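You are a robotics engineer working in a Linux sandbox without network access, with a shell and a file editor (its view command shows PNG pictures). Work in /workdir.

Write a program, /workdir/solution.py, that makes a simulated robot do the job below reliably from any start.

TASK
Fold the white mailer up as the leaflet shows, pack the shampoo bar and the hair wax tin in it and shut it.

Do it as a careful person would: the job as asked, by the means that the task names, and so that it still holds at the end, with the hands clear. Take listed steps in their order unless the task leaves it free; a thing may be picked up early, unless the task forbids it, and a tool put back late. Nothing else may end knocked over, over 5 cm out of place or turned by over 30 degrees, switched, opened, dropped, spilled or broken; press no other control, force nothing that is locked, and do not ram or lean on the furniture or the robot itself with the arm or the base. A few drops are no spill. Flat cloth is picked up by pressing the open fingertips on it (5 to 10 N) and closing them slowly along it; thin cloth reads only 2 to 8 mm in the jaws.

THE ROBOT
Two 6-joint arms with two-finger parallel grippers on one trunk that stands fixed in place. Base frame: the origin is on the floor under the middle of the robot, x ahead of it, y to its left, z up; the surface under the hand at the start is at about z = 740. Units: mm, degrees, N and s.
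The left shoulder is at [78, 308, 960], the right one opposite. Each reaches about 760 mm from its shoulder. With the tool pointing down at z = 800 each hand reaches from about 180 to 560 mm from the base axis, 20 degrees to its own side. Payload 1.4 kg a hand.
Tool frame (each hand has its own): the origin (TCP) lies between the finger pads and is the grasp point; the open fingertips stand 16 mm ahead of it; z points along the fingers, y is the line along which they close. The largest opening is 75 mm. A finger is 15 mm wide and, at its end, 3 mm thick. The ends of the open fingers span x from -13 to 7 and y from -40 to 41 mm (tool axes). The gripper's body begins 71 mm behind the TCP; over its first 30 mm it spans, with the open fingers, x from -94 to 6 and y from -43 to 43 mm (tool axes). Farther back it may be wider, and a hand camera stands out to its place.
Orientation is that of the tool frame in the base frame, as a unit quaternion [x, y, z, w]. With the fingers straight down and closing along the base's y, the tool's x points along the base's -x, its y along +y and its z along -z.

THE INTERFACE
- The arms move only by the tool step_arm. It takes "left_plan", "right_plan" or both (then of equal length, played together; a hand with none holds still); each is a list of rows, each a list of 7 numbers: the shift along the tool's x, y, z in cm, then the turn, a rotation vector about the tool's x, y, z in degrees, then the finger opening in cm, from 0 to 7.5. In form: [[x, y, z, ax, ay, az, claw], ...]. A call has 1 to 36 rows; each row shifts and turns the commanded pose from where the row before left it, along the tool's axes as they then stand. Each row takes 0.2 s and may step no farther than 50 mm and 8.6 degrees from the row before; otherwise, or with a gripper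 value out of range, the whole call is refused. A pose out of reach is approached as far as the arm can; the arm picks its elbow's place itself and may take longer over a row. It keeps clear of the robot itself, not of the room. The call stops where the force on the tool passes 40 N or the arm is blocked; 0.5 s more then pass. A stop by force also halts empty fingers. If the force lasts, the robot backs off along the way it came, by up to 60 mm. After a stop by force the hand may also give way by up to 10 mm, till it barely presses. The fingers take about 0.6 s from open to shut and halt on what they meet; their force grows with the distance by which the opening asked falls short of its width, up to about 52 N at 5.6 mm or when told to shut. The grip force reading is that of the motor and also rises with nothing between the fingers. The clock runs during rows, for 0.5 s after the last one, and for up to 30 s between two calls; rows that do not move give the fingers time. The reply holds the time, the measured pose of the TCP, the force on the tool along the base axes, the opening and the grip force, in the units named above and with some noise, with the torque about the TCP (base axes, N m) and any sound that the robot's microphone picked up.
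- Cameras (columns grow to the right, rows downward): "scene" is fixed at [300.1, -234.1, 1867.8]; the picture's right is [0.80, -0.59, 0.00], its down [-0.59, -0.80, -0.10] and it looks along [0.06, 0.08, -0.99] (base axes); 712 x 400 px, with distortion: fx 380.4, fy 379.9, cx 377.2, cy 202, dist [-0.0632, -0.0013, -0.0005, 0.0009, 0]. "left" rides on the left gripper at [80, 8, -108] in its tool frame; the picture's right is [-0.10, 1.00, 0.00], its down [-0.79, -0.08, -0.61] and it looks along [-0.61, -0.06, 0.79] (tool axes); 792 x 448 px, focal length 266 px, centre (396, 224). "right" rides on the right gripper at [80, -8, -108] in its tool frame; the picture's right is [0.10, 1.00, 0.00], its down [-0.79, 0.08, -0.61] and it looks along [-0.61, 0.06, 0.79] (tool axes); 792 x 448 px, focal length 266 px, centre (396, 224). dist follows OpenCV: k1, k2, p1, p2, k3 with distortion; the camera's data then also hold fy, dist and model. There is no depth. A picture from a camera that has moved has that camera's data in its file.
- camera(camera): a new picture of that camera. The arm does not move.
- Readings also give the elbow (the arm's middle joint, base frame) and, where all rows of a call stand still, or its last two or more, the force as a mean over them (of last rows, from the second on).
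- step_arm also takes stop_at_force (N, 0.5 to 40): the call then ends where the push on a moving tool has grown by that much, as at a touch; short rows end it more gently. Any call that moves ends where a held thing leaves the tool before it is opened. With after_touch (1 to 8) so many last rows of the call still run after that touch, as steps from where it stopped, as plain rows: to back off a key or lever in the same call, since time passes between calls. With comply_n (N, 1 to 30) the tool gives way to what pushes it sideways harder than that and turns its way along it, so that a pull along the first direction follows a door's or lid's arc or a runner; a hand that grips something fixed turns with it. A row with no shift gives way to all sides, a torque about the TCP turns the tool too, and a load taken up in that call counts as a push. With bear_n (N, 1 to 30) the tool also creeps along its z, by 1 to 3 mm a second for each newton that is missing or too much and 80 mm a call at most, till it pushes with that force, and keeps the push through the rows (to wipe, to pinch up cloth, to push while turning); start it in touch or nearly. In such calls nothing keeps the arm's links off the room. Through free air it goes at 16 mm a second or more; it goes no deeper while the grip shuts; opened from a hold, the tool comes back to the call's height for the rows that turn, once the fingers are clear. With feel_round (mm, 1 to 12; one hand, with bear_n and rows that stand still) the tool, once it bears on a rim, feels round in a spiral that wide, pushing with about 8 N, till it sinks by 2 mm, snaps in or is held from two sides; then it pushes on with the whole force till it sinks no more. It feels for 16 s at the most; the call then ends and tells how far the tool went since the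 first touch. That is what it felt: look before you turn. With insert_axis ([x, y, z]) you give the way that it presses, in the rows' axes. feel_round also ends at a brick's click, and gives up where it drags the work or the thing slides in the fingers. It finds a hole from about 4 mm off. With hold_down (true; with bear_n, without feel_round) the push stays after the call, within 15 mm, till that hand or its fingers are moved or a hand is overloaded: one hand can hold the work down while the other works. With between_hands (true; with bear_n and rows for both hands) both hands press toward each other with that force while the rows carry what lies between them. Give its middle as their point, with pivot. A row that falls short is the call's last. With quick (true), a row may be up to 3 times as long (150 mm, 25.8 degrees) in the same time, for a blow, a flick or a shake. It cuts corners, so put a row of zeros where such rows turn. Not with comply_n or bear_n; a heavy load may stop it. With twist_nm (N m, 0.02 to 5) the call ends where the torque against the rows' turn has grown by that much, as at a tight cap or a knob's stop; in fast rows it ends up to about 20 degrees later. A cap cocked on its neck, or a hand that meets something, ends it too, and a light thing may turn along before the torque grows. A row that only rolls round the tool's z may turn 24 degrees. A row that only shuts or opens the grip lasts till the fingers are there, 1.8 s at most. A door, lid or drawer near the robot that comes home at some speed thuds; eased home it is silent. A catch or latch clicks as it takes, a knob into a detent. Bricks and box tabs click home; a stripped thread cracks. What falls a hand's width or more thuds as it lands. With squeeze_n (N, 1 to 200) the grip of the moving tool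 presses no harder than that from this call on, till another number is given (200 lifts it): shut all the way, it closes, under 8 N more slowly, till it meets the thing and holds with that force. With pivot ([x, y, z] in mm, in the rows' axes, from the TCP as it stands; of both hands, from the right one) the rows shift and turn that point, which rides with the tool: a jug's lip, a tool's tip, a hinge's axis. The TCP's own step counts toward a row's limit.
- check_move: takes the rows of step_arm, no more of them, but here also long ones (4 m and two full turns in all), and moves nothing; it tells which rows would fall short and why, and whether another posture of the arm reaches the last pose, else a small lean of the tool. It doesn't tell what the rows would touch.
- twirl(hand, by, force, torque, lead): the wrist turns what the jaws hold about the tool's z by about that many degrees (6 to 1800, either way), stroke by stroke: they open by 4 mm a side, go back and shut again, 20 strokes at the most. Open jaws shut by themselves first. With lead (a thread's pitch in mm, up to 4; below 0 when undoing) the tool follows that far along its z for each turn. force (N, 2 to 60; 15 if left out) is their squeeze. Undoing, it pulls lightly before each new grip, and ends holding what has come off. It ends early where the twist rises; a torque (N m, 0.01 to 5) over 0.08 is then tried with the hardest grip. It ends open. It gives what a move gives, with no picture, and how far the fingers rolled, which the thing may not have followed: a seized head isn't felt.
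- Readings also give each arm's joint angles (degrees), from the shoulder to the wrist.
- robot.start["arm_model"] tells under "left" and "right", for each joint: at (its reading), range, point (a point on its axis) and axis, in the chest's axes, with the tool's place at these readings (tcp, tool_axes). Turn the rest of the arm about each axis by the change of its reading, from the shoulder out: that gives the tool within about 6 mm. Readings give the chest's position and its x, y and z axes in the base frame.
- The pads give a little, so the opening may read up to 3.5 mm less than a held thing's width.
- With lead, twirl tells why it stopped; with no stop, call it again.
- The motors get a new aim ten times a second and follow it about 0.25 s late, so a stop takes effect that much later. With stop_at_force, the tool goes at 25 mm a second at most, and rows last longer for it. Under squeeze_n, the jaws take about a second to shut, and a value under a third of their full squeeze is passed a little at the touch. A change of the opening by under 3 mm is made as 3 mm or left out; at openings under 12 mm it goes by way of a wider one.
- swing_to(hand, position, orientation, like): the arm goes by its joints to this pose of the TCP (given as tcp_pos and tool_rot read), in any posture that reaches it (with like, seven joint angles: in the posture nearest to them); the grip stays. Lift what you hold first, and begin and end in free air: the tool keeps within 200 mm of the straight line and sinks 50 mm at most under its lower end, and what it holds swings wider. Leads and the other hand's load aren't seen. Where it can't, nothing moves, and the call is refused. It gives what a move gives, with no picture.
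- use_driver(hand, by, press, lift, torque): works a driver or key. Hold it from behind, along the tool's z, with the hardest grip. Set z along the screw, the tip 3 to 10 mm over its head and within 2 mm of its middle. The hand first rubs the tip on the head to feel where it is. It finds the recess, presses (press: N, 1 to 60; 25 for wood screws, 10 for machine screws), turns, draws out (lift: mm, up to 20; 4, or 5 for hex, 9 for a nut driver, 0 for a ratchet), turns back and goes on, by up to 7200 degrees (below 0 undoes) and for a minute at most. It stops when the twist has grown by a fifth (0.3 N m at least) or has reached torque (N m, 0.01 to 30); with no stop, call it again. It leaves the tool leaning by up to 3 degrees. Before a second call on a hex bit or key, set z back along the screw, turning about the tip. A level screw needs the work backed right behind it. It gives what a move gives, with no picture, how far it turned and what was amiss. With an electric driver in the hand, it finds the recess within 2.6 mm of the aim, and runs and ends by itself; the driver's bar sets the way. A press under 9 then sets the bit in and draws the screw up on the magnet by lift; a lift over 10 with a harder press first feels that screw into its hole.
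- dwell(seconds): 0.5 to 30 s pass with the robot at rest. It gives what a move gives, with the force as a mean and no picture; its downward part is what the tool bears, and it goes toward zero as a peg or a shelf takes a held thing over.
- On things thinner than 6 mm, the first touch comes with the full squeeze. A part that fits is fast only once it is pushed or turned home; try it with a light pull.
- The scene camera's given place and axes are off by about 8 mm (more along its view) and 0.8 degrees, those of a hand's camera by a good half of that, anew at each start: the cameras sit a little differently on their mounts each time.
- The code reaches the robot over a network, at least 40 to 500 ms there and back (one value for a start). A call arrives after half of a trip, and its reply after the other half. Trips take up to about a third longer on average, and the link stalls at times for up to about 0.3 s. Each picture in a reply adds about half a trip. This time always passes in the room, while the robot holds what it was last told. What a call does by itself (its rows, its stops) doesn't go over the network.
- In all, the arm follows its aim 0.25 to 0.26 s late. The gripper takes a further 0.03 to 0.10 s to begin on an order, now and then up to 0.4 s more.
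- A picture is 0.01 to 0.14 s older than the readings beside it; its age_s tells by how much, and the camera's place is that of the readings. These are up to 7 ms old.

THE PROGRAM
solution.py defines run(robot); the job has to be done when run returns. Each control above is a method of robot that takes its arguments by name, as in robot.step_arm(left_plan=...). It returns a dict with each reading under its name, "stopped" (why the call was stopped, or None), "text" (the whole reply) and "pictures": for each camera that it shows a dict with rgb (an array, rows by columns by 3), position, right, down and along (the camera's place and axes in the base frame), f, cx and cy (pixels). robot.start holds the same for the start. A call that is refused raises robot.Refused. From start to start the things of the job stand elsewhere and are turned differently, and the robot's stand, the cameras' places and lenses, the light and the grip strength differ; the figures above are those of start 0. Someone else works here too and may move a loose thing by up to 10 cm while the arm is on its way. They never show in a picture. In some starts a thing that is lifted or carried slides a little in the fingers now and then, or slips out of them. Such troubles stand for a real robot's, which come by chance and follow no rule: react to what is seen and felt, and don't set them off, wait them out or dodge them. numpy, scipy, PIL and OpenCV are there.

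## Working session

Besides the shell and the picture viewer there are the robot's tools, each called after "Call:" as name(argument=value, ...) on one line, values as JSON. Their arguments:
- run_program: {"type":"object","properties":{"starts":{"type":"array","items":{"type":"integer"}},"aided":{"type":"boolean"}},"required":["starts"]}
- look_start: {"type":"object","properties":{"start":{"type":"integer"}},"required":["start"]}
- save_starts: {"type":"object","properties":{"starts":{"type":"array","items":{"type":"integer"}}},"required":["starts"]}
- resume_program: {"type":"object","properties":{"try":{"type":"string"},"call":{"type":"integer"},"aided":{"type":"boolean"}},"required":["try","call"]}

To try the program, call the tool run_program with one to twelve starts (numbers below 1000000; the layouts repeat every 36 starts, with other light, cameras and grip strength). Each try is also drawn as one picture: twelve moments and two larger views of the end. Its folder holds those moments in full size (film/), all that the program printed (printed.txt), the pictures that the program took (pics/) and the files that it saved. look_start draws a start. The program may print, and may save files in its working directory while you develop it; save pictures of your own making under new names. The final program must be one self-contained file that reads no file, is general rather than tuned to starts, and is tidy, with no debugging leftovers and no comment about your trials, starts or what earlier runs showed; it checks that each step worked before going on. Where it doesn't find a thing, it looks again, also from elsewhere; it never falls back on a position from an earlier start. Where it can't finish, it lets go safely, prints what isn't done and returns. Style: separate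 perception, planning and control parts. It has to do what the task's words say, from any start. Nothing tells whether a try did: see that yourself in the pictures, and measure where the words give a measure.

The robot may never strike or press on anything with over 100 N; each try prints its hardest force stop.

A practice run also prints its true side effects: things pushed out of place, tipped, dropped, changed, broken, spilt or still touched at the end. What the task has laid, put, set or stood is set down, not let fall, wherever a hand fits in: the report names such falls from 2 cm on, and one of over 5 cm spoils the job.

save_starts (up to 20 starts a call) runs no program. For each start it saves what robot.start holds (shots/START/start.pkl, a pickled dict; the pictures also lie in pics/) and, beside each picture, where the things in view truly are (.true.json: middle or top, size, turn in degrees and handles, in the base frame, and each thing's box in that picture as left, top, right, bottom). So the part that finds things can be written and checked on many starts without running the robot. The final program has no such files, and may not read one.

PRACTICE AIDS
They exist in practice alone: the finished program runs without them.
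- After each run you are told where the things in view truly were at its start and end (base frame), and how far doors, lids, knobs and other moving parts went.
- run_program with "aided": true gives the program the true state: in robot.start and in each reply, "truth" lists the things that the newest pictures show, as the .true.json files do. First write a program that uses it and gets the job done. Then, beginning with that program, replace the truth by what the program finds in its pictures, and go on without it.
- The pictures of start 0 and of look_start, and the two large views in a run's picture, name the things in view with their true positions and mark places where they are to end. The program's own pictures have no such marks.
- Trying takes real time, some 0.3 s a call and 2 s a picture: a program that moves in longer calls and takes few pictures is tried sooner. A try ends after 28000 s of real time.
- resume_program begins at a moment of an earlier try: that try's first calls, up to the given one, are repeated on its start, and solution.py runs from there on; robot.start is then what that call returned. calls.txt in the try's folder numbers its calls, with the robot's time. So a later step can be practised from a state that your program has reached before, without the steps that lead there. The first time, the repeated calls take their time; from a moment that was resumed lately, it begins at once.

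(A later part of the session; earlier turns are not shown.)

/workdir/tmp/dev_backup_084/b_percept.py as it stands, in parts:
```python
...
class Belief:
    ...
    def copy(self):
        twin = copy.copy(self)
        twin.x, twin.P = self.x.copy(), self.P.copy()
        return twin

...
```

View /workdir/runs/084_start115/film.png

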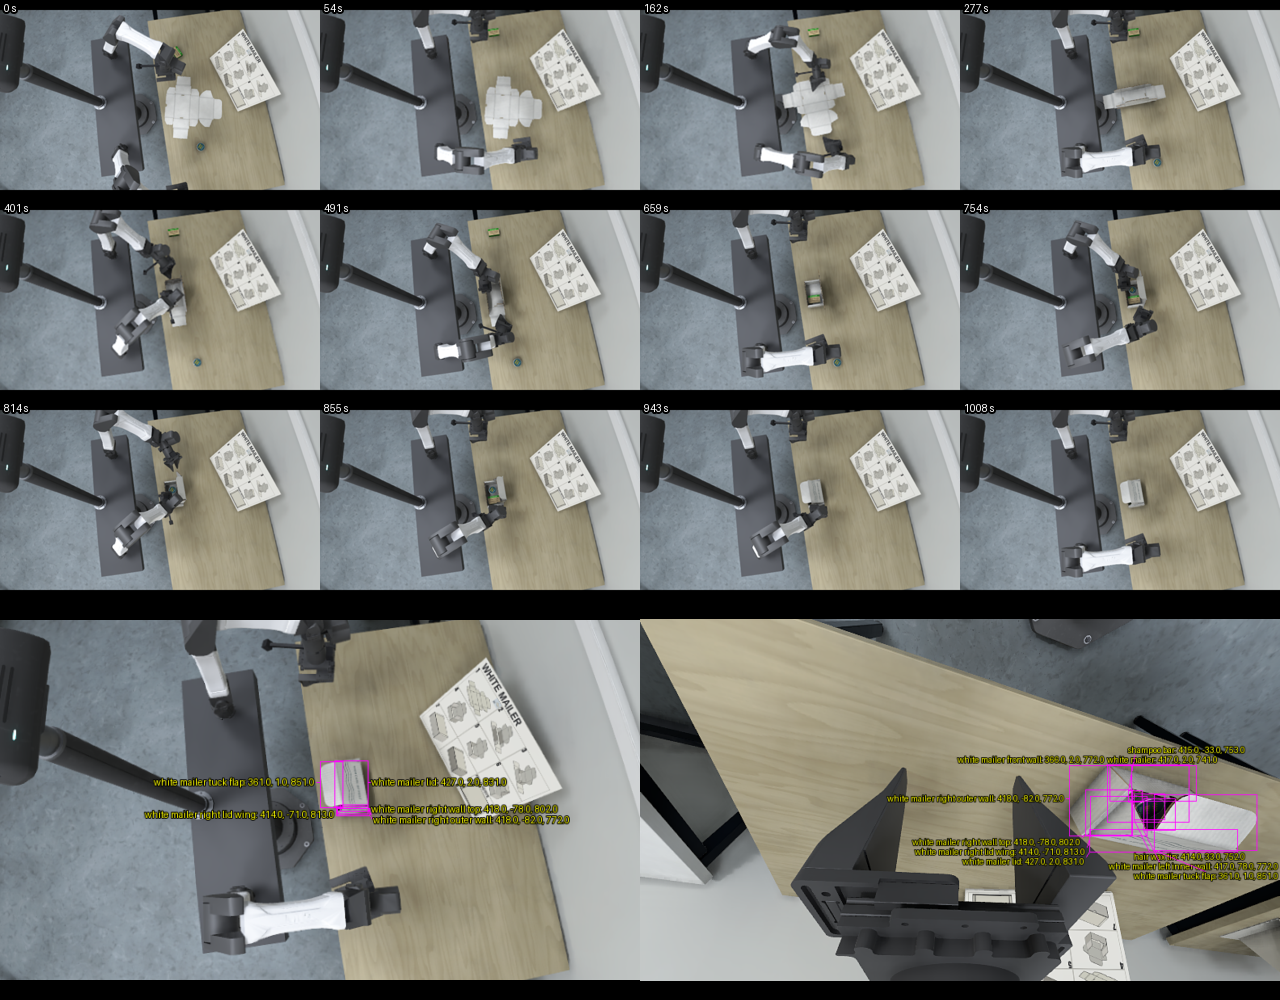

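```bash
cd /workdir && ls runs/084_start115 runs/084_start115/film; ls runs/084_start115/pics | grep png | tail -30 | tr '\n' ' '; echo; tail -110 runs/084_start115/calls.txt | cut -c1-110
```

```text
runs/084_start115:
calls.txt
film
film.png
pics
printed.txt
solution.py

runs/084_start115/film:
00_0s.png
01_54s.png
02_162s.png
03_277s.png
04_401s.png
05_491s.png
06_659s.png
07_754s.png
08_814s.png
09_855s.png
10_943s.png
11_1008s.png
476_scene.png 480_scene.png 481_left.png 482_right.png 484_right.png 489_left.png 490_scene.png 492_left.png 501_left.png 502_scene.png 510_left.png 511_scene.png 515_scene.png 516_left.png 517_right.png 519_right.png 523_left.png 524_scene.png 569_scene.png 570_left.png 571_right.png 580_scene.png 581_left.png 582_right.png 584_right.png 588_left.png 589_scene.png 630_scene.png 631_left.png 632_right.png 
484 850.7 s step_arm
485 854.3 s step_arm
486 854.4 s camera
487 854.5 s camera
488 859.5 s step_arm
489 860.5 s step_arm
490 862.3 s step_arm
491 863.2 s step_arm
492 864.8 s step_arm
493 865.8 s step_arm
494 866.7 s step_arm
495 868.0 s step_arm
496 869.0 s step_arm
497 869.9 s step_arm
498 871.5 s step_arm
499 872.9 s step_arm
500 873.9 s step_arm
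501 874.8 s step_arm
502 876.2 s step_arm
503 877.6 s step_arm
504 878.8 s step_arm
505 879.7 s step_arm
506 880.7 s step_arm
507 881.9 s step_arm
508 882.8 s step_arm
509 883.8 s step_arm
510 885.0 s step_arm
511 885.9 s step_arm
512 886.9 s step_arm
513 888.5 s step_arm
514 889.6 s step_arm
515 893.2 s step_arm
516 894.5 s step_arm
517 895.6 s step_arm
518 897.0 s step_arm
519 898.0 s step_arm
520 899.4 s step_arm
521 900.3 s step_arm
522 901.3 s step_arm
523 902.3 s step_arm
524 903.6 s step_arm
525 912.2 s dwell
526 914.4 s step_arm
527 916.0 s step_arm
528 920.0 s step_arm
529 921.5 s step_arm
530 925.0 s step_arm
531 925.0 s camera
532 925.2 s camera
533 925.3 s camera
534 926.5 s step_arm
535 927.5 s step_arm
536 928.6 s step_arm
537 929.6 s step_arm
538 930.6 s step_arm
539 931.5 s step_arm
540 932.7 s step_arm
541 933.7 s step_arm
542 933.7 s camera
543 933.9 s camera
544 934.0 s camera
545 937.1 s step_arm
546 937.2 s camera
547 938.3 s step_arm
548 939.2 s step_arm
549 942.9 s step_arm
550 942.9 s camera
551 943.0 s camera
552 948.0 s step_arm
553 951.0 s step_arm
554 952.0 s step_arm
555 953.6 s step_arm
556 954.5 s step_arm
557 955.5 s step_arm
558 956.6 s step_arm
559 958.2 s step_arm
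560 959.6 s step_arm
561 961.0 s step_arm
562 961.9 s step_arm
563 962.9 s step_arm
564 964.3 s step_arm
565 965.5 s step_arm
566 966.4 s step_arm
567 967.4 s step_arm
568 968.6 s step_arm
569 969.5 s step_arm
570 970.5 s step_arm
571 971.7 s step_arm
572 972.6 s step_arm
573 973.6 s step_arm
574 975.4 s step_arm
575 976.4 s step_arm
576 977.3 s step_arm
577 978.8 s step_arm
578 979.8 s step_arm
579 980.8 s step_arm
580 982.1 s step_arm
581 983.1 s step_arm
582 984.1 s step_arm
583 985.0 s step_arm
584 986.4 s step_arm
585 995.0 s dwell
586 997.2 s step_arm
587 998.7 s step_arm
588 1002.7 s step_arm
589 1004.3 s step_arm
590 1007.8 s step_arm
591 1007.8 s camera
592 1007.9 s camera
593 1008.0 s camera
```

```bash
cd /workdir && cat > tmp/pv.py <<'E'
import sys,cv2,numpy as np,glob
run=sys.argv[1]; ims=[]
for n in sys.argv[2:]:
    f=glob.glob(f'/workdir/runs/{run}/pics/{int(n):03d}_*.png')[0]
    im=cv2.imread(f)
    if 'scene' not in f: im=im[::-1,::-1].copy()
    im=cv2.resize(im,(792,448)); cv2.putText(im,f.split('/')[-1],(5,20),0,0.7,(0,0,255),2); ims.append(im)
while len(ims)%2: ims.append(np.zeros_like(ims[0]))
cv2.imwrite('/workdir/tmp/a.png',np.vstack([np.hstack(ims[i:i+2]) for i in range(0,len(ims),2)]))
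E
python3 tmp/pv.py 084_start115 516 517 519 523 570 571
```

```text
(no output)
```

View /workdir/tmp/a.png

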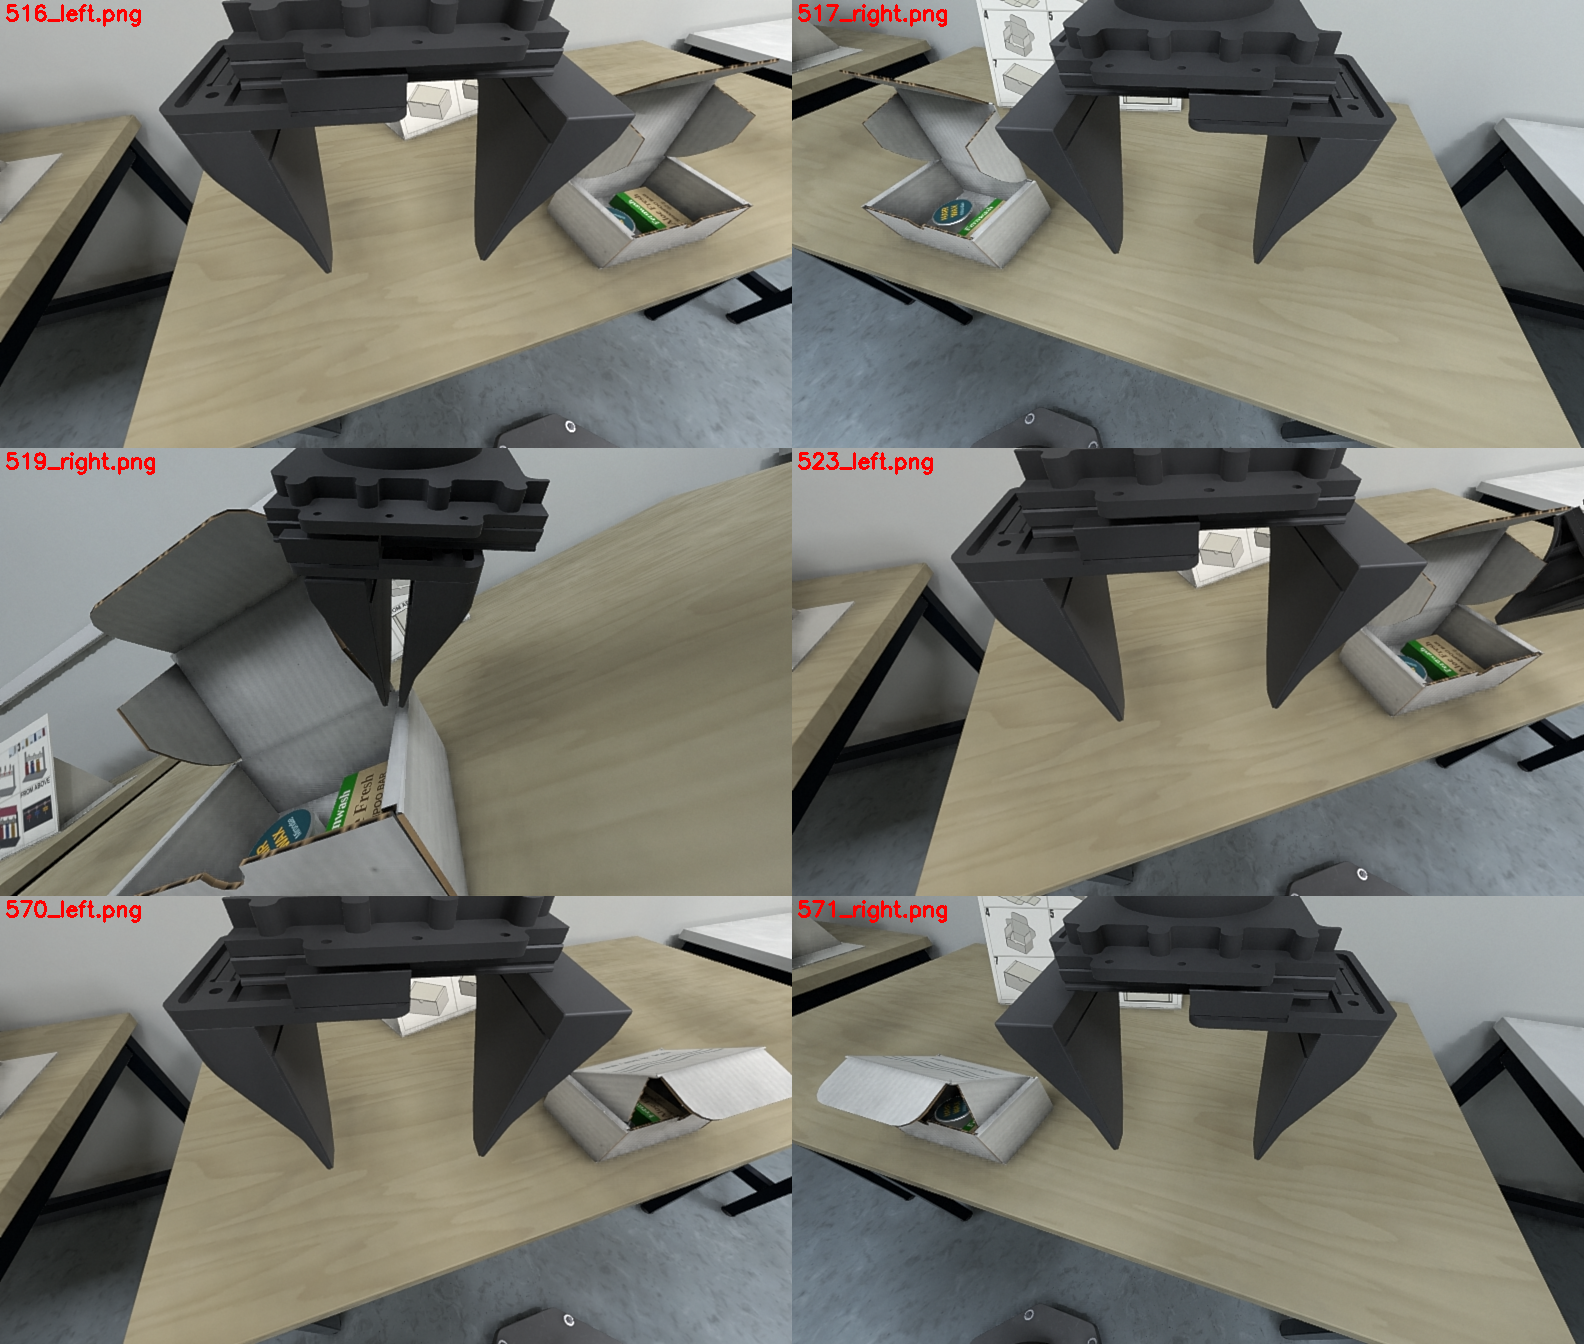

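```bash
cd /workdir && ls runs/084_start122/pics | grep png | tail -52 | tr '\n' ' '; cat runs/084_start122/pics/$(ls runs/084_start122/pics | grep json | tail -1) | head -c 900; echo; cat dev/b_percept.py
```

```text
422_left.png 424_right.png 425_scene.png 426_left.png 428_right.png 430_right.png 437_scene.png 438_left.png 439_right.png 445_scene.png 446_left.png 447_right.png 448_scene.png 449_left.png 450_right.png 452_left.png 457_right.png 458_scene.png 460_right.png 461_scene.png 476_scene.png 477_left.png 478_right.png 480_left.png 485_right.png 486_scene.png 488_right.png 489_scene.png 504_scene.png 505_left.png 506_right.png 508_left.png 514_right.png 515_scene.png 517_right.png 518_scene.png 533_scene.png 534_left.png 535_right.png 537_left.png 542_right.png 543_scene.png 545_right.png 546_scene.png 561_scene.png 562_left.png 563_right.png 565_left.png 572_right.png 573_scene.png 575_right.png 576_scene.png {"position": [307.9, -167.3, 1816.8], "right": [0.7542, -0.6566, 0.0], "down": [-0.6417, -0.7371, -0.212], "along": [0.1392, 0.1599, -0.9773], "f": 465.0, "cx": 377.2, "cy": 202.0, "fy": 464.4, "dist": [-0.0632, -0.0013, -0.0005, 0.0009, 0], "model": "radial", "age_s": 0.056}

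# ---------------------------------------------------------------- perception

def ramp(value, none, full):
    """Goes from 0 to 1 between two values."""
    return np.clip((value - none) / (full - none), 0, 1)


class View:
    """One picture, with its lens and the arms' readings at that time. Colours are kept as logarithms."""

    def __init__(self, name, picture, readings):
        self.name, self.readings = name, readings
        self.nominal = hom(frame(picture['along'], picture['right']), picture['position'])
        self.f = np.array([picture['f'], picture.get('fy', picture['f'])], float)
        self.c = np.array([picture['cx'], picture['cy']], float) - 0.5
        self.dist = picture.get('dist')
        self.rgb = cv2.GaussianBlur(np.asarray(picture['rgb'], np.float32), (0, 0), 0.7)
        red, green, blue = np.log(self.rgb + 4).transpose(2, 0, 1)
        self.shade, self.cool, self.green = (green + blue) / 2, blue - red, green - (red + blue) / 2

    def wood_tint(self):
        """The tint of the table, which is the warmest of the large things in view."""
        wood = np.abs(self.cool - np.percentile(self.cool, 8) - 0.03) < 0.07
        return np.median(self.cool[wood]), np.median(self.green[wood])

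    def balance(self, tint):
        """Counts the colours from those of the table."""
        self.cool, self.green = self.cool - tint[0], self.green - tint[1]
        wood = np.abs(self.cool) < 0.08
        self.shade = self.shade - (np.median(self.shade[wood]) if wood.mean() > 0.05 else np.median(self.shade) - 0.1)

    def pixels(self, points):
        """Pixels of points that are given in the camera's frame."""
        xy = points[..., :2] / np.maximum(points[..., 2:], 1.0)
        if self.dist is not None:
            k1, k2, p1, p2, k3 = self.dist
            x, y = xy[..., 0], xy[..., 1]
            r2 = np.minimum(x * x + y * y, 2.5)
            s = 1 + r2 * (k1 + r2 * (k2 + r2 * k3))
            xy = np.stack([x * s + 2 * p1 * x * y + p2 * (r2 + 2 * x * x),
                           y * s + p1 * (r2 + 2 * y * y) + 2 * p2 * x * y], -1)
        return xy * self.f + self.c

    def within(self, uv, margin=3):
        h, w = self.shade.shape
        u, v = uv[..., 0], uv[..., 1]
        return (u > margin) & (u < w - 1 - margin) & (v > margin) & (v < h - 1 - margin)

    @staticmethod
    def sample(image, uv):
        grid = np.clip(uv, -1e4, 1e4).astype(np.float32).reshape(-1, uv.shape[-2], 2)
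        values = cv2.remap(image, grid[..., 0], grid[..., 1], cv2.INTER_LINEAR, borderMode=cv2.BORDER_REPLICATE)
        return values.reshape(uv.shape[:-1] + image.shape[2:])


def find_fingertip(view, uv, up):
    """Pixel of the end of a dark finger that points along 'up' and is expected at uv, or None."""
    side = np.array([-up[1], up[0]])
    a, b = np.arange(-40, 28, 0.25), np.arange(-30, 30.1, 0.25)
    grey = view.sample(view.rgb.max(2), uv + a[:, None, None] * up + b[None, :, None] * side)
    dark = np.percentile(grey[a < -26], 8)
    if np.percentile(grey[a > 14], 10) < 1.6 * dark + 10:
        return None
    labels = cv2.connectedComponents((grey < (dark + np.percentile(grey[a > 0], 35)) / 2).astype(np.uint8))[1]
    root = labels[np.searchsorted(a, -30)]
    if not root.any():
        return None
    finger = labels == np.bincount(root[root > 0]).argmax()
    width = finger.sum(1) * 0.25
    end = np.nonzero(width > 1.5)[0].max()
    if a[end] > 24 or end < 40 or width[end - 16] > 14:
        return None
    last = finger[end - 10:end - 2]
    return uv + a[end] * up + (last * b).sum() / last.sum() * side


def edge_samples(step=5.0):
    """Points along the panels' borders: place, outward direction, panel, and the panel across a crease or -1."""
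    rows = []
    for name, (parent, _, _, outline) in PANELS.items():
        corners = np.array(outline, float)
        joined = [m for m in NAMES if m == parent or PANELS[m][0] == name]
        for a, b in zip(corners, np.roll(corners, -1, 0)):
            d = unit(b - a)
            out = np.array([d[1], -d[0]])
            n = max(1, round(np.linalg.norm(b - a) / step))
            for u in (np.arange(n) + 0.5) / n:
                p = a + u * (b - a)
                across = [NAMES.index(m) for m in joined if inside(PANELS[m][3], p + 0.5 * out)]
                rows.append([*p, 0, *out, 0, NAMES.index(name), across[0] if across else -1])
    rows = np.array(rows)
    return rows[:, :3], rows[:, 3:6], rows[:, 6].astype(int), rows[:, 7].astype(int)


EDGE_AT, EDGE_OUT, EDGE_PANEL, EDGE_ACROSS = edge_samples()
MOVES_WITH = np.array([[m in carried_by(f) for f in FOLDS] for m in NAMES])


def first_panel(poses, eye, points, skip):
    """For rays from the eye through the points: where each first meets a panel (1 at the point), else inf."""
    nearest = np.full(len(points), np.inf)
    for i, name in enumerate(NAMES):
        back = inv(poses[i])
        e, d = apply(back, eye), (points - eye) @ back[:3, :3].T
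        t = (np.copysign(CARD / 2, e[2]) - e[2]) / np.where(np.abs(d[:, 2]) < 1e-9, 1e-9, d[:, 2])
        hit = (t > 0) & (skip != i) & inside(PANELS[name][3], e[:2] + t[:, None] * d[:, :2])
        nearest = np.where(hit, np.minimum(nearest, t), nearest)
    return nearest


class Outline:
    """The mailer's edges as a camera should see them."""

    def __init__(self, view, camera, box, angles, hidden):
        local = panel_poses(angles)
        self.poses = poses = np.array([box @ local[n] for n in NAMES])
        eye = camera[:3, 3]
        R, t = poses[EDGE_PANEL, :3, :3], poses[EDGE_PANEL, :3, 3]
        height = ((eye - poses[:, :3, 3]) * poses[:, :3, 2]).sum(1)
        face = np.sign(height)
        normal = R[:, :, 2] * face[EDGE_PANEL, None]
        world = np.einsum('nij,nj->ni', R, EDGE_AT) + t + normal * CARD / 2
        out = np.einsum('nij,nj->ni', R, EDGE_OUT)
        ray = world - eye
        distance = np.linalg.norm(ray, axis=1)
        ray /= distance[:, None]
        to_camera = inv(camera)
        seen_at = apply(to_camera, world)
        uv = view.pixels(seen_at)
        tangent = view.pixels(apply(to_camera, world + 0.5 * np.cross(normal, out))) - uv
        n = tangent[:, ::-1] * [1, -1] / (np.linalg.norm(tangent, axis=1, keepdims=True) + 1e-9)
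        spread = ((view.pixels(apply(to_camera, world + 0.5 * out)) - uv) * n).sum(1) * 2
        n *= np.sign(spread)[:, None]
        cut = EDGE_ACROSS < 0
        keep = (seen_at[:, 2] > 25) & view.within(uv) & (np.abs(spread) > 0.12) & ((normal * ray).sum(1) < -0.15)
        keep &= cut | (face[EDGE_ACROSS] != face[EDGE_PANEL])
        keep &= view.sample(hidden, uv) > distance
        k = np.nonzero(keep)[0]
        own = EDGE_PANEL[k]
        lean = (3.0 / np.abs(spread[k]))[:, None] * out[k]
        free = first_panel(poses, eye, world[k] - np.minimum(1, 3 / np.linalg.norm(lean, axis=1))[:, None] * lean, own)
        beyond = first_panel(poses, eye, world[k] + 1.5 * lean, own)
        seen = free > 1 - 2.0 / distance[k]
        core = cut[k] & (-(out[k] * ray[k]).sum(1) * CARD * view.f[0] / distance[k] > 1.2)
        clear = np.isinf(beyond)
        level = np.abs(beyond - 1) * distance[k] < 2.0
        use = seen & (clear | ((beyond > 1) & ~level))
        k = k[use]
        self.index, self.panel = k, EDGE_PANEL[k]
        self.world, self.local, self.uv, self.n = world[k], seen_at[k], uv[k], n[k]
        self.core, self.facing = core[use], normal[k, 2]

    def evidence(self, view, reach):
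        """Offsets across the edges (px), and how much each looks like the border of white card."""
        s = np.arange(-reach - 3, reach + 3.1, 0.5)
        line = self.uv[:, None] + s[None, :, None] * self.n[:, None]
        shade, cool = view.sample(view.shade, line), view.sample(view.cool, line)
        darker, warmer = (c[:, 4:-8] - c[:, 8:-4] for c in (shade, cool))
        within = [(c[:, :-12] + c[:, 2:-10]) / 2 for c in (shade, cool)]
        white = np.interp(self.facing, [-0.4, 0.2], [0.0, 0.17])[:, None]
        card = ramp(within[0], -1.25, -0.95) * ramp(within[1], white - 0.09, white) * ramp(within[1], 0.55, 0.42)
        darker = np.where(darker > 0, darker, np.where(self.core[:, None], 0, 0.6 * darker))
        return s[6:-6], card * np.hypot(darker, 1.3 * np.maximum(warmer, 0)) * view.within(line[:, 6:-6], 1)

    def peaks(self, view, reach):
        """As evidence, but only where it is strongest along the line, and from 0 to 1."""
        s, strength = self.evidence(view, reach)
        peak = np.zeros(strength.shape, bool)
        peak[:, 1:-1] = (strength[:, 1:-1] >= strength[:, :-2]) & (strength[:, 1:-1] > strength[:, 2:])
        return s, strength, peak * ramp(strength, 0.035, 0.2)

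    def match(self, view, reach):
        """For each edge point: the offset of the edge in the picture (px), and whether there is one."""
        s, strength, peaks = self.peaks(view, reach)
        score = peaks * np.exp(-0.5 * (s / (0.7 * reach)) ** 2)
        i, k = np.arange(len(score)), np.clip(score.argmax(1), 1, len(s) - 2)
        a, b, c = strength[i, k - 1], strength[i, k], strength[i, k + 1]
        return s[k] + 0.5 * np.clip(0.5 * (a - c) / np.minimum(a - 2 * b + c, -1e-6), -1, 1), peaks[i, k] > 0.1

    def search(self, view, moves, directions, now):
        """The deviation, in units of its spread, that puts most edge points on edges; 'moves' turns it into px."""
        spread = np.linalg.norm(moves, axis=1)
        s, _, peaks = self.peaks(view, int(np.clip(3 * np.percentile(spread, 97), 6, 60)))
        rows, best = np.arange(len(peaks)), now
        for blur in [b for b in (12, 6, 3) if b < 1.5 * np.median(spread)] + [1.5]:
            gain = cv2.GaussianBlur(cv2.dilate(np.sqrt(peaks).astype(np.float32), np.ones((1, int(blur) * 2 + 1))), (0, 1), blur)
            gain[:, [0, -1]] = 0
            for u in [*directions, *directions]:
                along = moves @ u
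                n = int(min(7 * np.abs(along).max() / blur, 60))
                tried = best + np.linspace(-3.5, 3.5, 2 * n + 1)[:, None] * u * (n > 0)
                k = np.clip(np.round(2 * ((tried - now) @ moves.T - s[0])), 0, len(s) - 1).astype(int)
                best = tried[(gain[rows, k].sum(1) - 0.5 * (tried ** 2).sum(1)).argmax()]
        return best


class Fit:
    """For each edge point that should be in view: its panel, and whether it was found."""

    def __init__(self, panels=(), found=()):
        self.panels, self.found = np.array(panels, int), np.array(found, bool)

    def __add__(self, other):
        return Fit(np.r_[self.panels, other.panels], np.r_[self.found, other.found])

    def of(self, panel):
        """The part that tells about one crease."""
        moved = np.isin(self.panels, [NAMES.index(name) for name in carried_by(panel)])
        return Fit(self.panels[moved], self.found[moved])

    def score(self):
        return self.found.sum() - 1.3 * (~self.found).sum()

    def confirms(self, share):
        return len(self.found) >= 10 and self.found.mean() >= share

    def denies(self, share):
        return len(self.found) >= 10 and self.found.mean() < share


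class Belief:
    """Joint estimate of the arms' and cameras' errors, the mailer's pose and its crease angles."""
    ARM = np.r_[np.radians([0.5, 0.5, 0.7, 2.5, 2.0, 3.0] + [0.4] * 6 + [0.7] * 4), 8, 8, 3,
                np.radians([0.45] * 3), 3, 3, 6]
    SCENE = np.r_[np.radians([0.8] * 3), 8, 8, 16]
    WANDER = np.r_[np.radians([0.04] * 3 + [0.1] * 3), 0.3, 0.3, 0.3]
    JITTER = np.r_[np.radians([0.15] * 3), 0.6, 0.6, 0.6]
    PART = {'left': slice(0, 25), 'right': slice(25, 50), 'scene': slice(50, 56)}
    BOX, ANGLES = slice(56, 62), slice(62, 62 + len(FOLDS))
    TIP_CORNER = np.array([6.0, 0.8, 15.0])

    def __init__(self, chains):
        self.chains = chains
        box = np.r_[1, 1, 0.5, 0.001, 0.001, 0.01]
        self.P = np.diag(np.r_[self.ARM, self.ARM, self.SCENE, box, [0.1] * len(FOLDS)] ** 2)
        self.x = np.zeros(len(self.P))
        self.x[self.BOX][2] = TABLE + CARD / 2

    def tool(self, hand, pose, q, x=None):
        """Where a hand truly is when it reads this pose and these joint angles."""
        e, chain = (self.x if x is None else x)[self.PART[hand]], self.chains[hand]
        T, points, axes = chain.links(q)
        dq = e[:6] + e[6:12] * (q - np.radians([0, 45, 90, 45, 90, 0]))
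        dq[1:5] += e[12:16] * np.cross(axes, T[:3, 3] - points)[1:5, 2] / 300
        return hom(t=e[16:19]) @ chain.forward(q + dq) @ inv(T) @ pose

    def reading_for(self, hand, goal, q):
        """The pose that a hand has to read to be truly at the goal, its joint angles, and the shortfall."""
        pose = goal
        for _ in range(3):
            q, short = self.chains[hand].solve(pose, q)
            pose = inv(self.tool(hand, np.eye(4), q)) @ goal
        q, short = self.chains[hand].solve(pose, q)
        return pose, q, short

    def mount(self, name, x):
        e = x[self.PART[name]][-6:]
        return hom(rotv(e[:3]), e[3:])

    def camera(self, view, x=None):
        x = self.x if x is None else x
        if view.name == 'scene':
            return view.nominal @ self.mount('scene', x)
        reading = view.readings[view.name]
        return self.tool(view.name, reading.pose, reading.q, x) @ camera_mount(view.name) @ self.mount(view.name, x)

    def box(self, x=None):
        b = (self.x if x is None else x)[self.BOX]
        return hom(rotv([b[3], b[4], 0]) @ rotv([0, 0, b[5]]), b[:3])

    def angles(self, x=None):
        return dict(zip(FOLDS, (self.x if x is None else x)[self.ANGLES]))

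    def copy(self):
        twin = copy.copy(self)
        twin.x, twin.P = self.x.copy(), self.P.copy()
        return twin

    def frame(self):
        """The mailer's frame, with z counted from the table."""
        x, y, _, _, _, yaw = self.x[self.BOX]
        return level_pose(x, y, np.degrees(yaw))

    def loosen(self, sigma, sigma_yaw, sigma_angles=0.0):
        i = np.r_[self.BOX.start + np.array([0, 1, 5]), self.ANGLES]
        self.P[i, i] += np.r_[sigma, sigma, np.radians(sigma_yaw), [sigma_angles] * len(FOLDS)] ** 2
        return self

    def move_box(self, pose, sigma, sigma_yaw):
        self.x[self.BOX.start + np.array([0, 1, 5])] = pose[0, 3], pose[1, 3], np.radians(yaw_of(pose))
        return self.loosen(sigma, sigma_yaw)

    def expect(self, sigma, **angles):
        for name, value in angles.items():
            i = self.ANGLES.start + FOLDS.index(name)
            self.P[i, :] = self.P[:, i] = 0
            self.x[i], self.P[i, i] = value, sigma ** 2
        return self

    def wander(self, hand):
        """Allows for an arm's errors not being quite the same in each posture."""
        i = self.PART[hand].start + np.r_[0:6, 16:19]
        self.P[i, i] += self.WANDER ** 2

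    def correct(self, J, residual, sigma):
        gain = self.P @ J.T @ np.linalg.inv(J @ self.P @ J.T + sigma ** 2 * np.eye(len(J)))
        self.x = self.x + gain @ residual
        self.P = self.P - gain @ J @ self.P
        self.P = (self.P + self.P.T) / 2

    def derivative(self, function, part):
        """Numeric derivative of a function of the state, for one part of the state."""
        at = function(self.x)
        J = np.zeros((len(at), len(self.x)))
        for i in range(part.start, part.stop):
            x = self.x.copy()
            x[i] += 1e-4
            J[:, i] = (function(x) - at) / 1e-4
        return at, J

    def see_fingertips(self, view):
        """Ties a hand's camera to its open fingertips; tells whether both were found."""
        hand = view.name
        tips = np.array([(self.TIP_CORNER + [0, view.readings[hand].opening / 2, 0]) * [1, s, 1] for s in (-1, 1)])

        def project(x, points=tips):
            return view.pixels(apply(inv(camera_mount(hand) @ self.mount(hand, x)), points)).ravel()

        ends, roots = project(self.x).reshape(2, 2), project(self.x, tips - [0, 0, 16]).reshape(2, 2)
        found = [find_fingertip(view, e, unit(e - r)) for e, r in zip(ends, roots)]
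        if found[0] is None or found[1] is None:
            return False
        at, J = self.derivative(project, self.PART[hand])
        residual = np.concatenate(found) - at
        if residual @ np.linalg.solve(J @ self.P @ J.T + np.eye(4), residual) > 25:
            return False
        self.correct(J, residual, 0.5)
        return True

    def robot_depth(self, view, camera):
        """For each pixel the distance of the nearest piece of a hand or forearm, with some room round it."""
        depth = np.full(view.shade.shape, 1e6, np.float32)
        pieces = []
        for hand, reading in view.readings.items():
            T = inv(camera) @ self.tool(hand, reading.pose, reading.q)
            hulls = hand_hulls(hand, reading.opening)
            pieces += [apply(T, h) for h in (hulls[:-2] if hand == view.name else hulls)]
            if hand != view.name:
                joints = apply(inv(camera), self.chains[hand].links(reading.q)[1])
                ball = 45 * np.array([[1, 0, 0], [0, 1, 0], [0.7, 0.7, 0], [0.7, -0.7, 0]])
                ball = np.vstack([ball, -ball])
                pieces += [np.vstack([a + ball, b + ball]) for a, b in zip(joints[1:], joints[2:])]
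        for piece in sorted(pieces, key=lambda p: -np.linalg.norm(p, axis=1).min()):
            ahead = piece[piece[:, 2] > 15]
            if len(ahead) > 2:
                hull = cv2.convexHull(np.clip(view.pixels(ahead), -5e3, 5e3).astype(np.int32))
                cv2.fillConvexPoly(depth, hull, float(np.linalg.norm(piece, axis=1).min()))
        return cv2.erode(depth, np.ones((9, 9), np.uint8))

    def edge_jacobians(self, view, camera, edges, x):
        """How the edge points move across their edges with the camera's pose and with the mailer's state."""
        g = np.stack([((view.pixels(edges.local + 0.1 * d) - edges.uv) * edges.n).sum(1) * 10 for d in np.eye(3)], 1)
        by_camera = -np.hstack([np.cross(edges.local, g), g])
        g = g @ camera[:3, :3].T
        by_state = np.zeros((len(g), len(x)))
        by_state[:, self.BOX] = np.hstack([g, np.cross(edges.world - x[self.BOX][:3], g)])
        for j, name in enumerate(FOLDS):
            _, point, out, _ = PANELS[name]
            T = edges.poses[j + 1]
            swing = np.cross(T[:3, :3] @ [out[1], -out[0], 0], edges.world - apply(T, [*point, 0]))
            by_state[:, self.ANGLES.start + j] = np.radians((swing * g).sum(1)) * MOVES_WITH[edges.panel, j]
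        return by_camera, by_state

    def see_mailer(self, view, searches=2):
        """Fits the mailer's edges in a picture, and learns from that if enough of them are found."""
        n = len(self.x)
        base = self.camera(view)

        def shift(x):
            D = inv(base) @ self.camera(view, x)
            return np.r_[logr(D[:3, :3]), D[:3, 3]]

        link = self.derivative(shift, self.PART[view.name])[1]
        root = np.diag(np.r_[np.zeros(n), self.JITTER])
        root[:n, :n] = np.linalg.cholesky(self.P)
        loose = np.vstack([root[self.ANGLES], root[self.BOX][[0, 1, 5]]])
        deviation = np.zeros(n + 6)
        for reach in [0] * searches + [4, 3, 3]:
            z = np.r_[self.x, np.zeros(6)] + root @ deviation
            camera = self.camera(view, z[:n]) @ hom(rotv(z[n:n + 3]), z[n + 3:])
            edges = Outline(view, camera, self.box(z[:n]), self.angles(z[:n]), self.robot_depth(view, camera))
            if len(edges.index) < 12:
                return Fit()
            by_camera, by_state = self.edge_jacobians(view, camera, edges, z[:n])
            moves = np.hstack([by_state + by_camera @ link, by_camera]) @ root
            if not reach:
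                directions = [*np.linalg.svd(moves, full_matrices=False)[2][:10], *map(unit, loose)]
                deviation = edges.search(view, moves, directions, deviation)
                continue
            offset, found = edges.match(view, reach)
            step = np.zeros(n + 6)
            for scale in (2.0, 1.4, 1.0, 0.8, 0.7):
                w = found / (1 + ((offset - moves @ step) / scale) ** 2) ** 2
                information = np.eye(n + 6) + (moves * w[:, None]).T @ moves
                step = np.linalg.solve(information, (moves * w[:, None]).T @ offset - deviation)
            deviation = deviation + step
        fit = Fit(edges.panel, found & (np.abs(offset - moves @ step) < 1.5))
        if fit.confirms(0.55):
            self.x = self.x + (root @ deviation)[:n]
            self.P = (root @ np.linalg.solve(information, root.T))[:n, :n]
            self.P = (self.P + self.P.T) / 2
        return fit

    def see(self, views, searches=2):
        return sum((self.see_mailer(view, searches) for view in views), Fit())

    def take_best(self, views, guesses, enough=2.0):
        """Becomes the guess that fits the views best, or the first that fits well enough."""
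        best = None
        for guess in guesses:
            fit = guess.see(views, 3)
            if best is None or fit.score() > best.score():
                best, self.x, self.P = fit, guess.x, guess.P
            if best.confirms(enough):
                break
        return best

    def otherwise_bent(self, panel):
        """Guesses for a crease that is not as it was thought to be."""
        return (self.copy().expect(7, **{panel: angle}) for angle in range(0, 131, 16))

    def elsewhere(self):
        """Guesses for a mailer that is not where it was thought to be, the nearest first."""
        yield self.copy().loosen(10, 4, 3)
        for yaw in (0, 25, -25):
            for x, y in [(0, 0)] + arc(0, 0, 70, 0, 300, 6):
                yield self.copy().move_box(self.frame() @ hom(turn(UP, yaw), [x, y, 0]), 25, 8).loosen(0, 0, 2)
```

```bash
cd /workdir && python3 tmp/pv.py 084_start122 452 457 458 460 461 488
```

```text
(no output)
```

View /workdir/tmp/a.png

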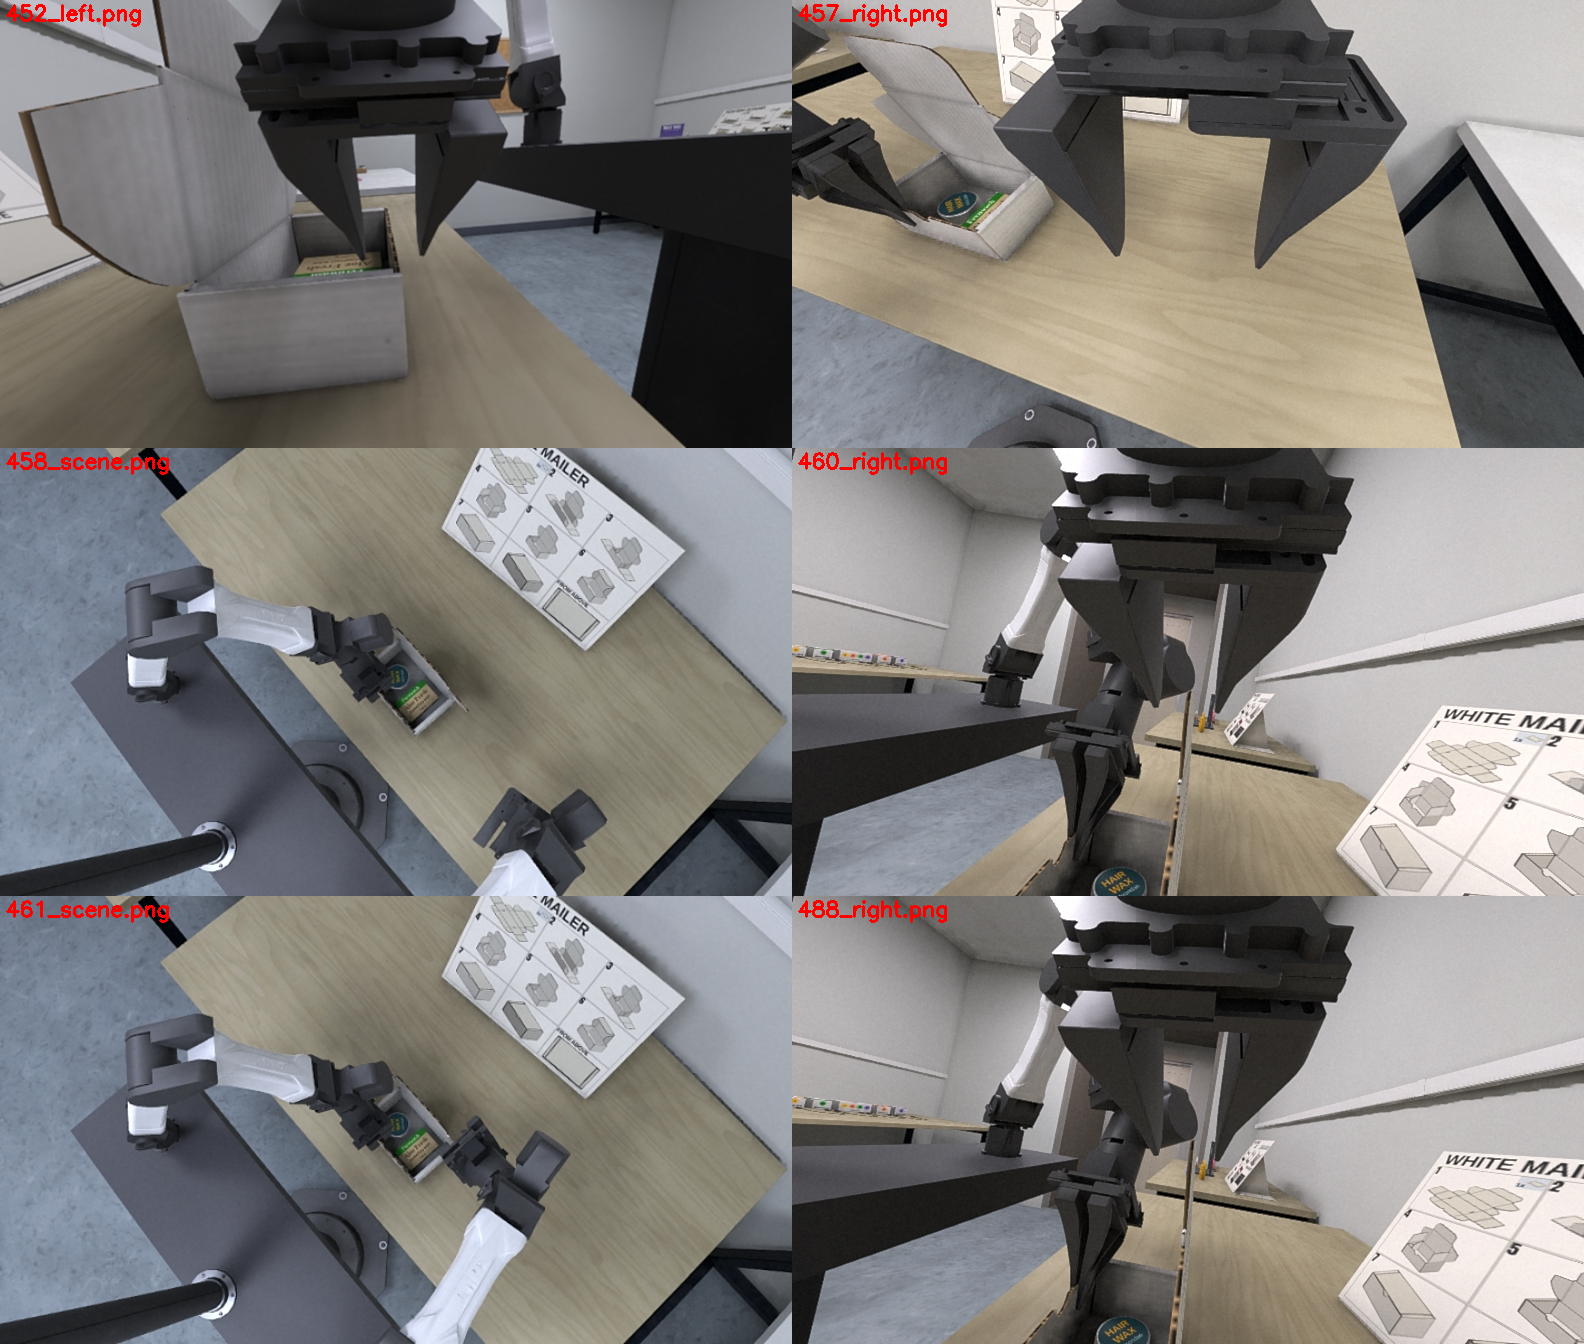

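```bash
cd /workdir && grep -h "  G " runs/081_*/log.txt runs/077_*/log.txt | awk '{split($3,a,":"); split($5,b,"/"); k=a[1]" "$4; n[k]++; if(b[1]=="FAILED"){f[k]++} else {s[k]+=b[1]; c[k]+=b[2]; if(!(k in m)||b[1]<m[k]) m[k]=b[1]; if(!(k in mc)||b[2]<mc[k]) mc[k]=b[2]}} END{for(k in n) printf "%-26s n=%d mean=%.2f min=%.2f pts=%.0f minpts=%d failed=%d\n",k,n[k],s[k]/n[k],m[k],c[k]/n[k],mc[k],f[k]}' | sort; grep -h "G .*crease" runs/081_*/log.txt runs/077_*/log.txt | grep " r " | cut -c1-150
```

```text
attempt slr                n=16 mean=0.95 min=0.88 pts=620 minpts=434 failed=0
calibrate l                n=77 mean=0.95 min=0.85 pts=191 minpts=155 failed=0
calibrate r                n=77 mean=0.95 min=0.87 pts=188 minpts=145 failed=0
crease l                   n=12 mean=0.68 min=0.56 pts=138 minpts=117 failed=0
crease ls                  n=12 mean=0.84 min=0.77 pts=274 minpts=233 failed=0
crease r                   n=24 mean=0.71 min=0.58 pts=83 minpts=27 failed=0
crease rs                  n=24 mean=0.87 min=0.74 pts=267 minpts=205 failed=0
drag lr                    n=33 mean=0.96 min=0.93 pts=351 minpts=269 failed=0
drag slr                   n=33 mean=0.94 min=0.73 pts=565 minpts=430 failed=0
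face_front l               n=8 mean=0.95 min=0.91 pts=131 minpts=114 failed=0
face_front r               n=6 mean=0.91 min=0.83 pts=125 minpts=93 failed=0
face_front slr             n=14 mean=0.94 min=0.90 pts=661 minpts=498 failed=0
fetch sl                   n=12 mean=0.89 min=0.85 pts=346 minpts=284 failed=0
fetch sr                   n=12 mean=0.86 min=0.79 pts=354 minpts=298 failed=0
fold_ear l                 n=30 mean=0.85 min=0.63 pts=161 minpts=146 failed=0
fold_ear ls                n=30 mean=0.89 min=0.75 pts=365 minpts=229 failed=0
fold_ear r                 n=24 mean=0.83 min=0.70 pts=126 minpts=107 failed=0
fold_ear rs                n=24 mean=0.90 min=0.82 pts=212 minpts=147 failed=0
fold_flaps ls              n=12 mean=0.87 min=0.80 pts=329 minpts=292 failed=0
fold_flaps rs              n=12 mean=0.89 min=0.80 pts=274 minpts=240 failed=0
fold_flaps slr             n=24 mean=0.86 min=0.80 pts=686 minpts=574 failed=0
fold_side ls               n=20 mean=0.93 min=0.85 pts=406 minpts=332 failed=0
fold_side rs               n=12 mean=0.94 min=0.92 pts=270 minpts=230 failed=0
fold_side slr              n=28 mean=0.87 min=0.75 pts=630 minpts=531 failed=0
fold_wing ls               n=12 mean=0.86 min=0.81 pts=346 minpts=297 failed=0
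fold_wing rs               n=13 mean=0.89 min=0.84 pts=328 minpts=232 failed=0
get_under l                n=12 mean=0.86 min=0.66 pts=143 minpts=58 failed=0
get_under r                n=6 mean=0.90 min=0.89 pts=144 minpts=128 failed=0
hold l                     n=15 mean=0.84 min=0.62 pts=136 minpts=74 failed=0
hold r                     n=20 mean=0.89 min=0.58 pts=148 minpts=77 failed=0
line_up_ears ls            n=20 mean=0.90 min=0.70 pts=310 minpts=206 failed=0
line_up_ears rs            n=12 mean=0.90 min=0.82 pts=206 minpts=127 failed=0
nudge_back ls              n=16 mean=0.88 min=0.78 pts=373 minpts=280 failed=0
pack slr                   n=24 mean=0.88 min=0.83 pts=605 minpts=536 failed=0
press_wall l               n=10 mean=0.79 min=0.58 pts=157 minpts=150 failed=0
press_wall r               n=18 mean=0.86 min=0.75 pts=174 minpts=116 failed=0
prise l                    n=22 mean=0.90 min=0.88 pts=126 minpts=115 failed=0
prise r                    n=12 mean=0.90 min=0.88 pts=122 minpts=117 failed=0
raise_back slr             n=14 mean=0.92 min=0.87 pts=450 minpts=334 failed=0
raise_front l              n=12 mean=0.90 min=0.69 pts=120 minpts=78 failed=0
raise_front ls             n=6 mean=0.88 min=0.79 pts=303 minpts=200 failed=0
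raise_front r              n=16 mean=0.92 min=0.73 pts=120 minpts=75 failed=0
raise_front rs             n=8 mean=0.92 min=0.87 pts=243 minpts=211 failed=0
raise_front slr            n=14 mean=0.90 min=0.86 pts=607 minpts=544 failed=0
raise_side l               n=40 mean=0.73 min=0.60 pts=217 minpts=182 failed=4
raise_side r               n=24 mean=0.88 min=0.81 pts=229 minpts=212 failed=0
set_upright ls             n=18 mean=0.93 min=0.73 pts=248 minpts=161 failed=0
set_upright rs             n=16 mean=0.90 min=0.80 pts=236 minpts=143 failed=0
shut_lid ls                n=12 mean=0.85 min=0.81 pts=414 minpts=348 failed=0
shut_lid slr               n=12 mean=0.84 min=0.81 pts=565 minpts=505 failed=0
take_front l               n=24 mean=0.80 min=0.64 pts=140 minpts=117 failed=0
take_front r               n=32 mean=0.79 min=0.66 pts=142 minpts=63 failed=0
  G 416-416 crease:1902 r 0.58/65 0.1s B[418 -6 -90] err[2.8 1.0 -0.7] innerL=100/85 topL=90/94 | 
  G 428-428 crease:1902 r 0.66/157 0.1s B[420 -7 -90] err[5.5 0.4 -0.7] innerL=100/85 | 
  G 407-408 crease:1902 r 0.69/75 3.7s B[412 -5 -91] err[1.3 2.8 0.4] innerL=102/85 topL=88/94 innerR=98/93 | 
  G 420-420 crease:1902 r 0.65/106 0.1s B[414 -5 -91] err[2.6 3.2 0.3] innerL=102/85 topL=88/94 outerL=95/90 innerR=98/93 topR=83/87 | 
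  G 421-422 crease:1902 r 0.67/134 3.9s B[415 -4 -89] err[4.6 -0.2 0.6] innerL=97/85 innerR=100/85 topR=87/94 | 
  G 435-435 crease:1902 r 0.62/139 0.1s B[417 -4 -89] err[6.3 -0.3 1.3] innerL=97/85 outerL=94/90 innerR=101/85 topR=87/94 | 
  G 436-437 crease:1902 r 0.68/105 4.0s B[417 -2 -89] err[-4.2 -1.9 -0.2] innerL=97/87 innerR=98/85 topR=84/94 | 
  G 449-449 crease:1902 r 0.70/112 0.1s B[416 -3 -90] err[-4.6 -3.1 -0.7] innerL=97/87 innerR=98/85 topR=85/94 | 
  G 422-422 crease:1902 r 0.84/44 0.1s B[416 -2 -92] err[-12.2 3.4 0.1] innerR=97/85 topR=83/94 | 
  G 434-434 crease:1902 r 0.67/128 0.1s B[418 -2 -92] err[-9.6 2.9 -0.0] innerR=96/85 topR=85/94 | 
  G 442-442 crease:1902 r 0.79/39 0.1s B[412 -2 -91] err[2.9 0.1 0.4] innerL=97/85 topL=84/94 innerR=96/85 topR=82/94 | 
  G 455-455 crease:1902 r 0.72/133 0.1s B[414 -2 -90] err[5.1 0.3 1.3] innerL=97/85 topL=84/94 innerR=97/85 topR=82/94 | 
  G 373-373 crease:1848 r 0.74/27 0.1s B[418 -3 -89] err[-1.9 -0.1 0.4] topL=85/81 | 
  G 385-385 crease:1848 r 0.69/91 0.1s B[419 -3 -89] err[-1.8 -0.6 -0.9] topL=86/81 | 
  G 403-403 crease:1848 r 0.89/28 0.1s B[414 -2 -91] err[1.7 2.0 0.4] innerL=95/99 topL=85/80 | 
  G 415-415 crease:1848 r 0.67/85 0.1s B[415 -1 -90] err[2.5 3.3 0.7] innerL=95/99 topL=85/80 | 
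  G 372-372 crease:1848 r 0.69/32 0.1s B[414 5 -91] err[-3.9 -0.9 -0.5]  | 
  G 384-384 crease:1848 r 0.62/107 0.1s B[416 5 -90] err[-1.9 -1.2 -0.4]  | 
  G 384-384 crease:1848 r 0.73/30 0.1s B[412 1 -90] err[-8.7 6.4 -0.0]  | 
  G 396-396 crease:1848 r 0.58/91 0.1s B[414 1 -90] err[-7.9 5.9 -0.3]  | 
  G 403-403 crease:1848 r 0.83/30 0.1s B[408 -3 -90] err[-4.9 -3.9 -0.6]  | 
  G 417-417 crease:1848 r 0.67/110 0.1s B[409 0 -89] err[-5.2 -1.8 -0.0]  | 
  G 453-453 crease:1848 r 0.93/29 0.1s B[410 0 -90] err[-13.6 -0.6 0.2] topL=84/80 | 
  G 465-465 crease:1848 r 0.67/89 0.1s B[411 0 -90] err[-12.6 -1.6 0.3] topL=84/80 | 
```

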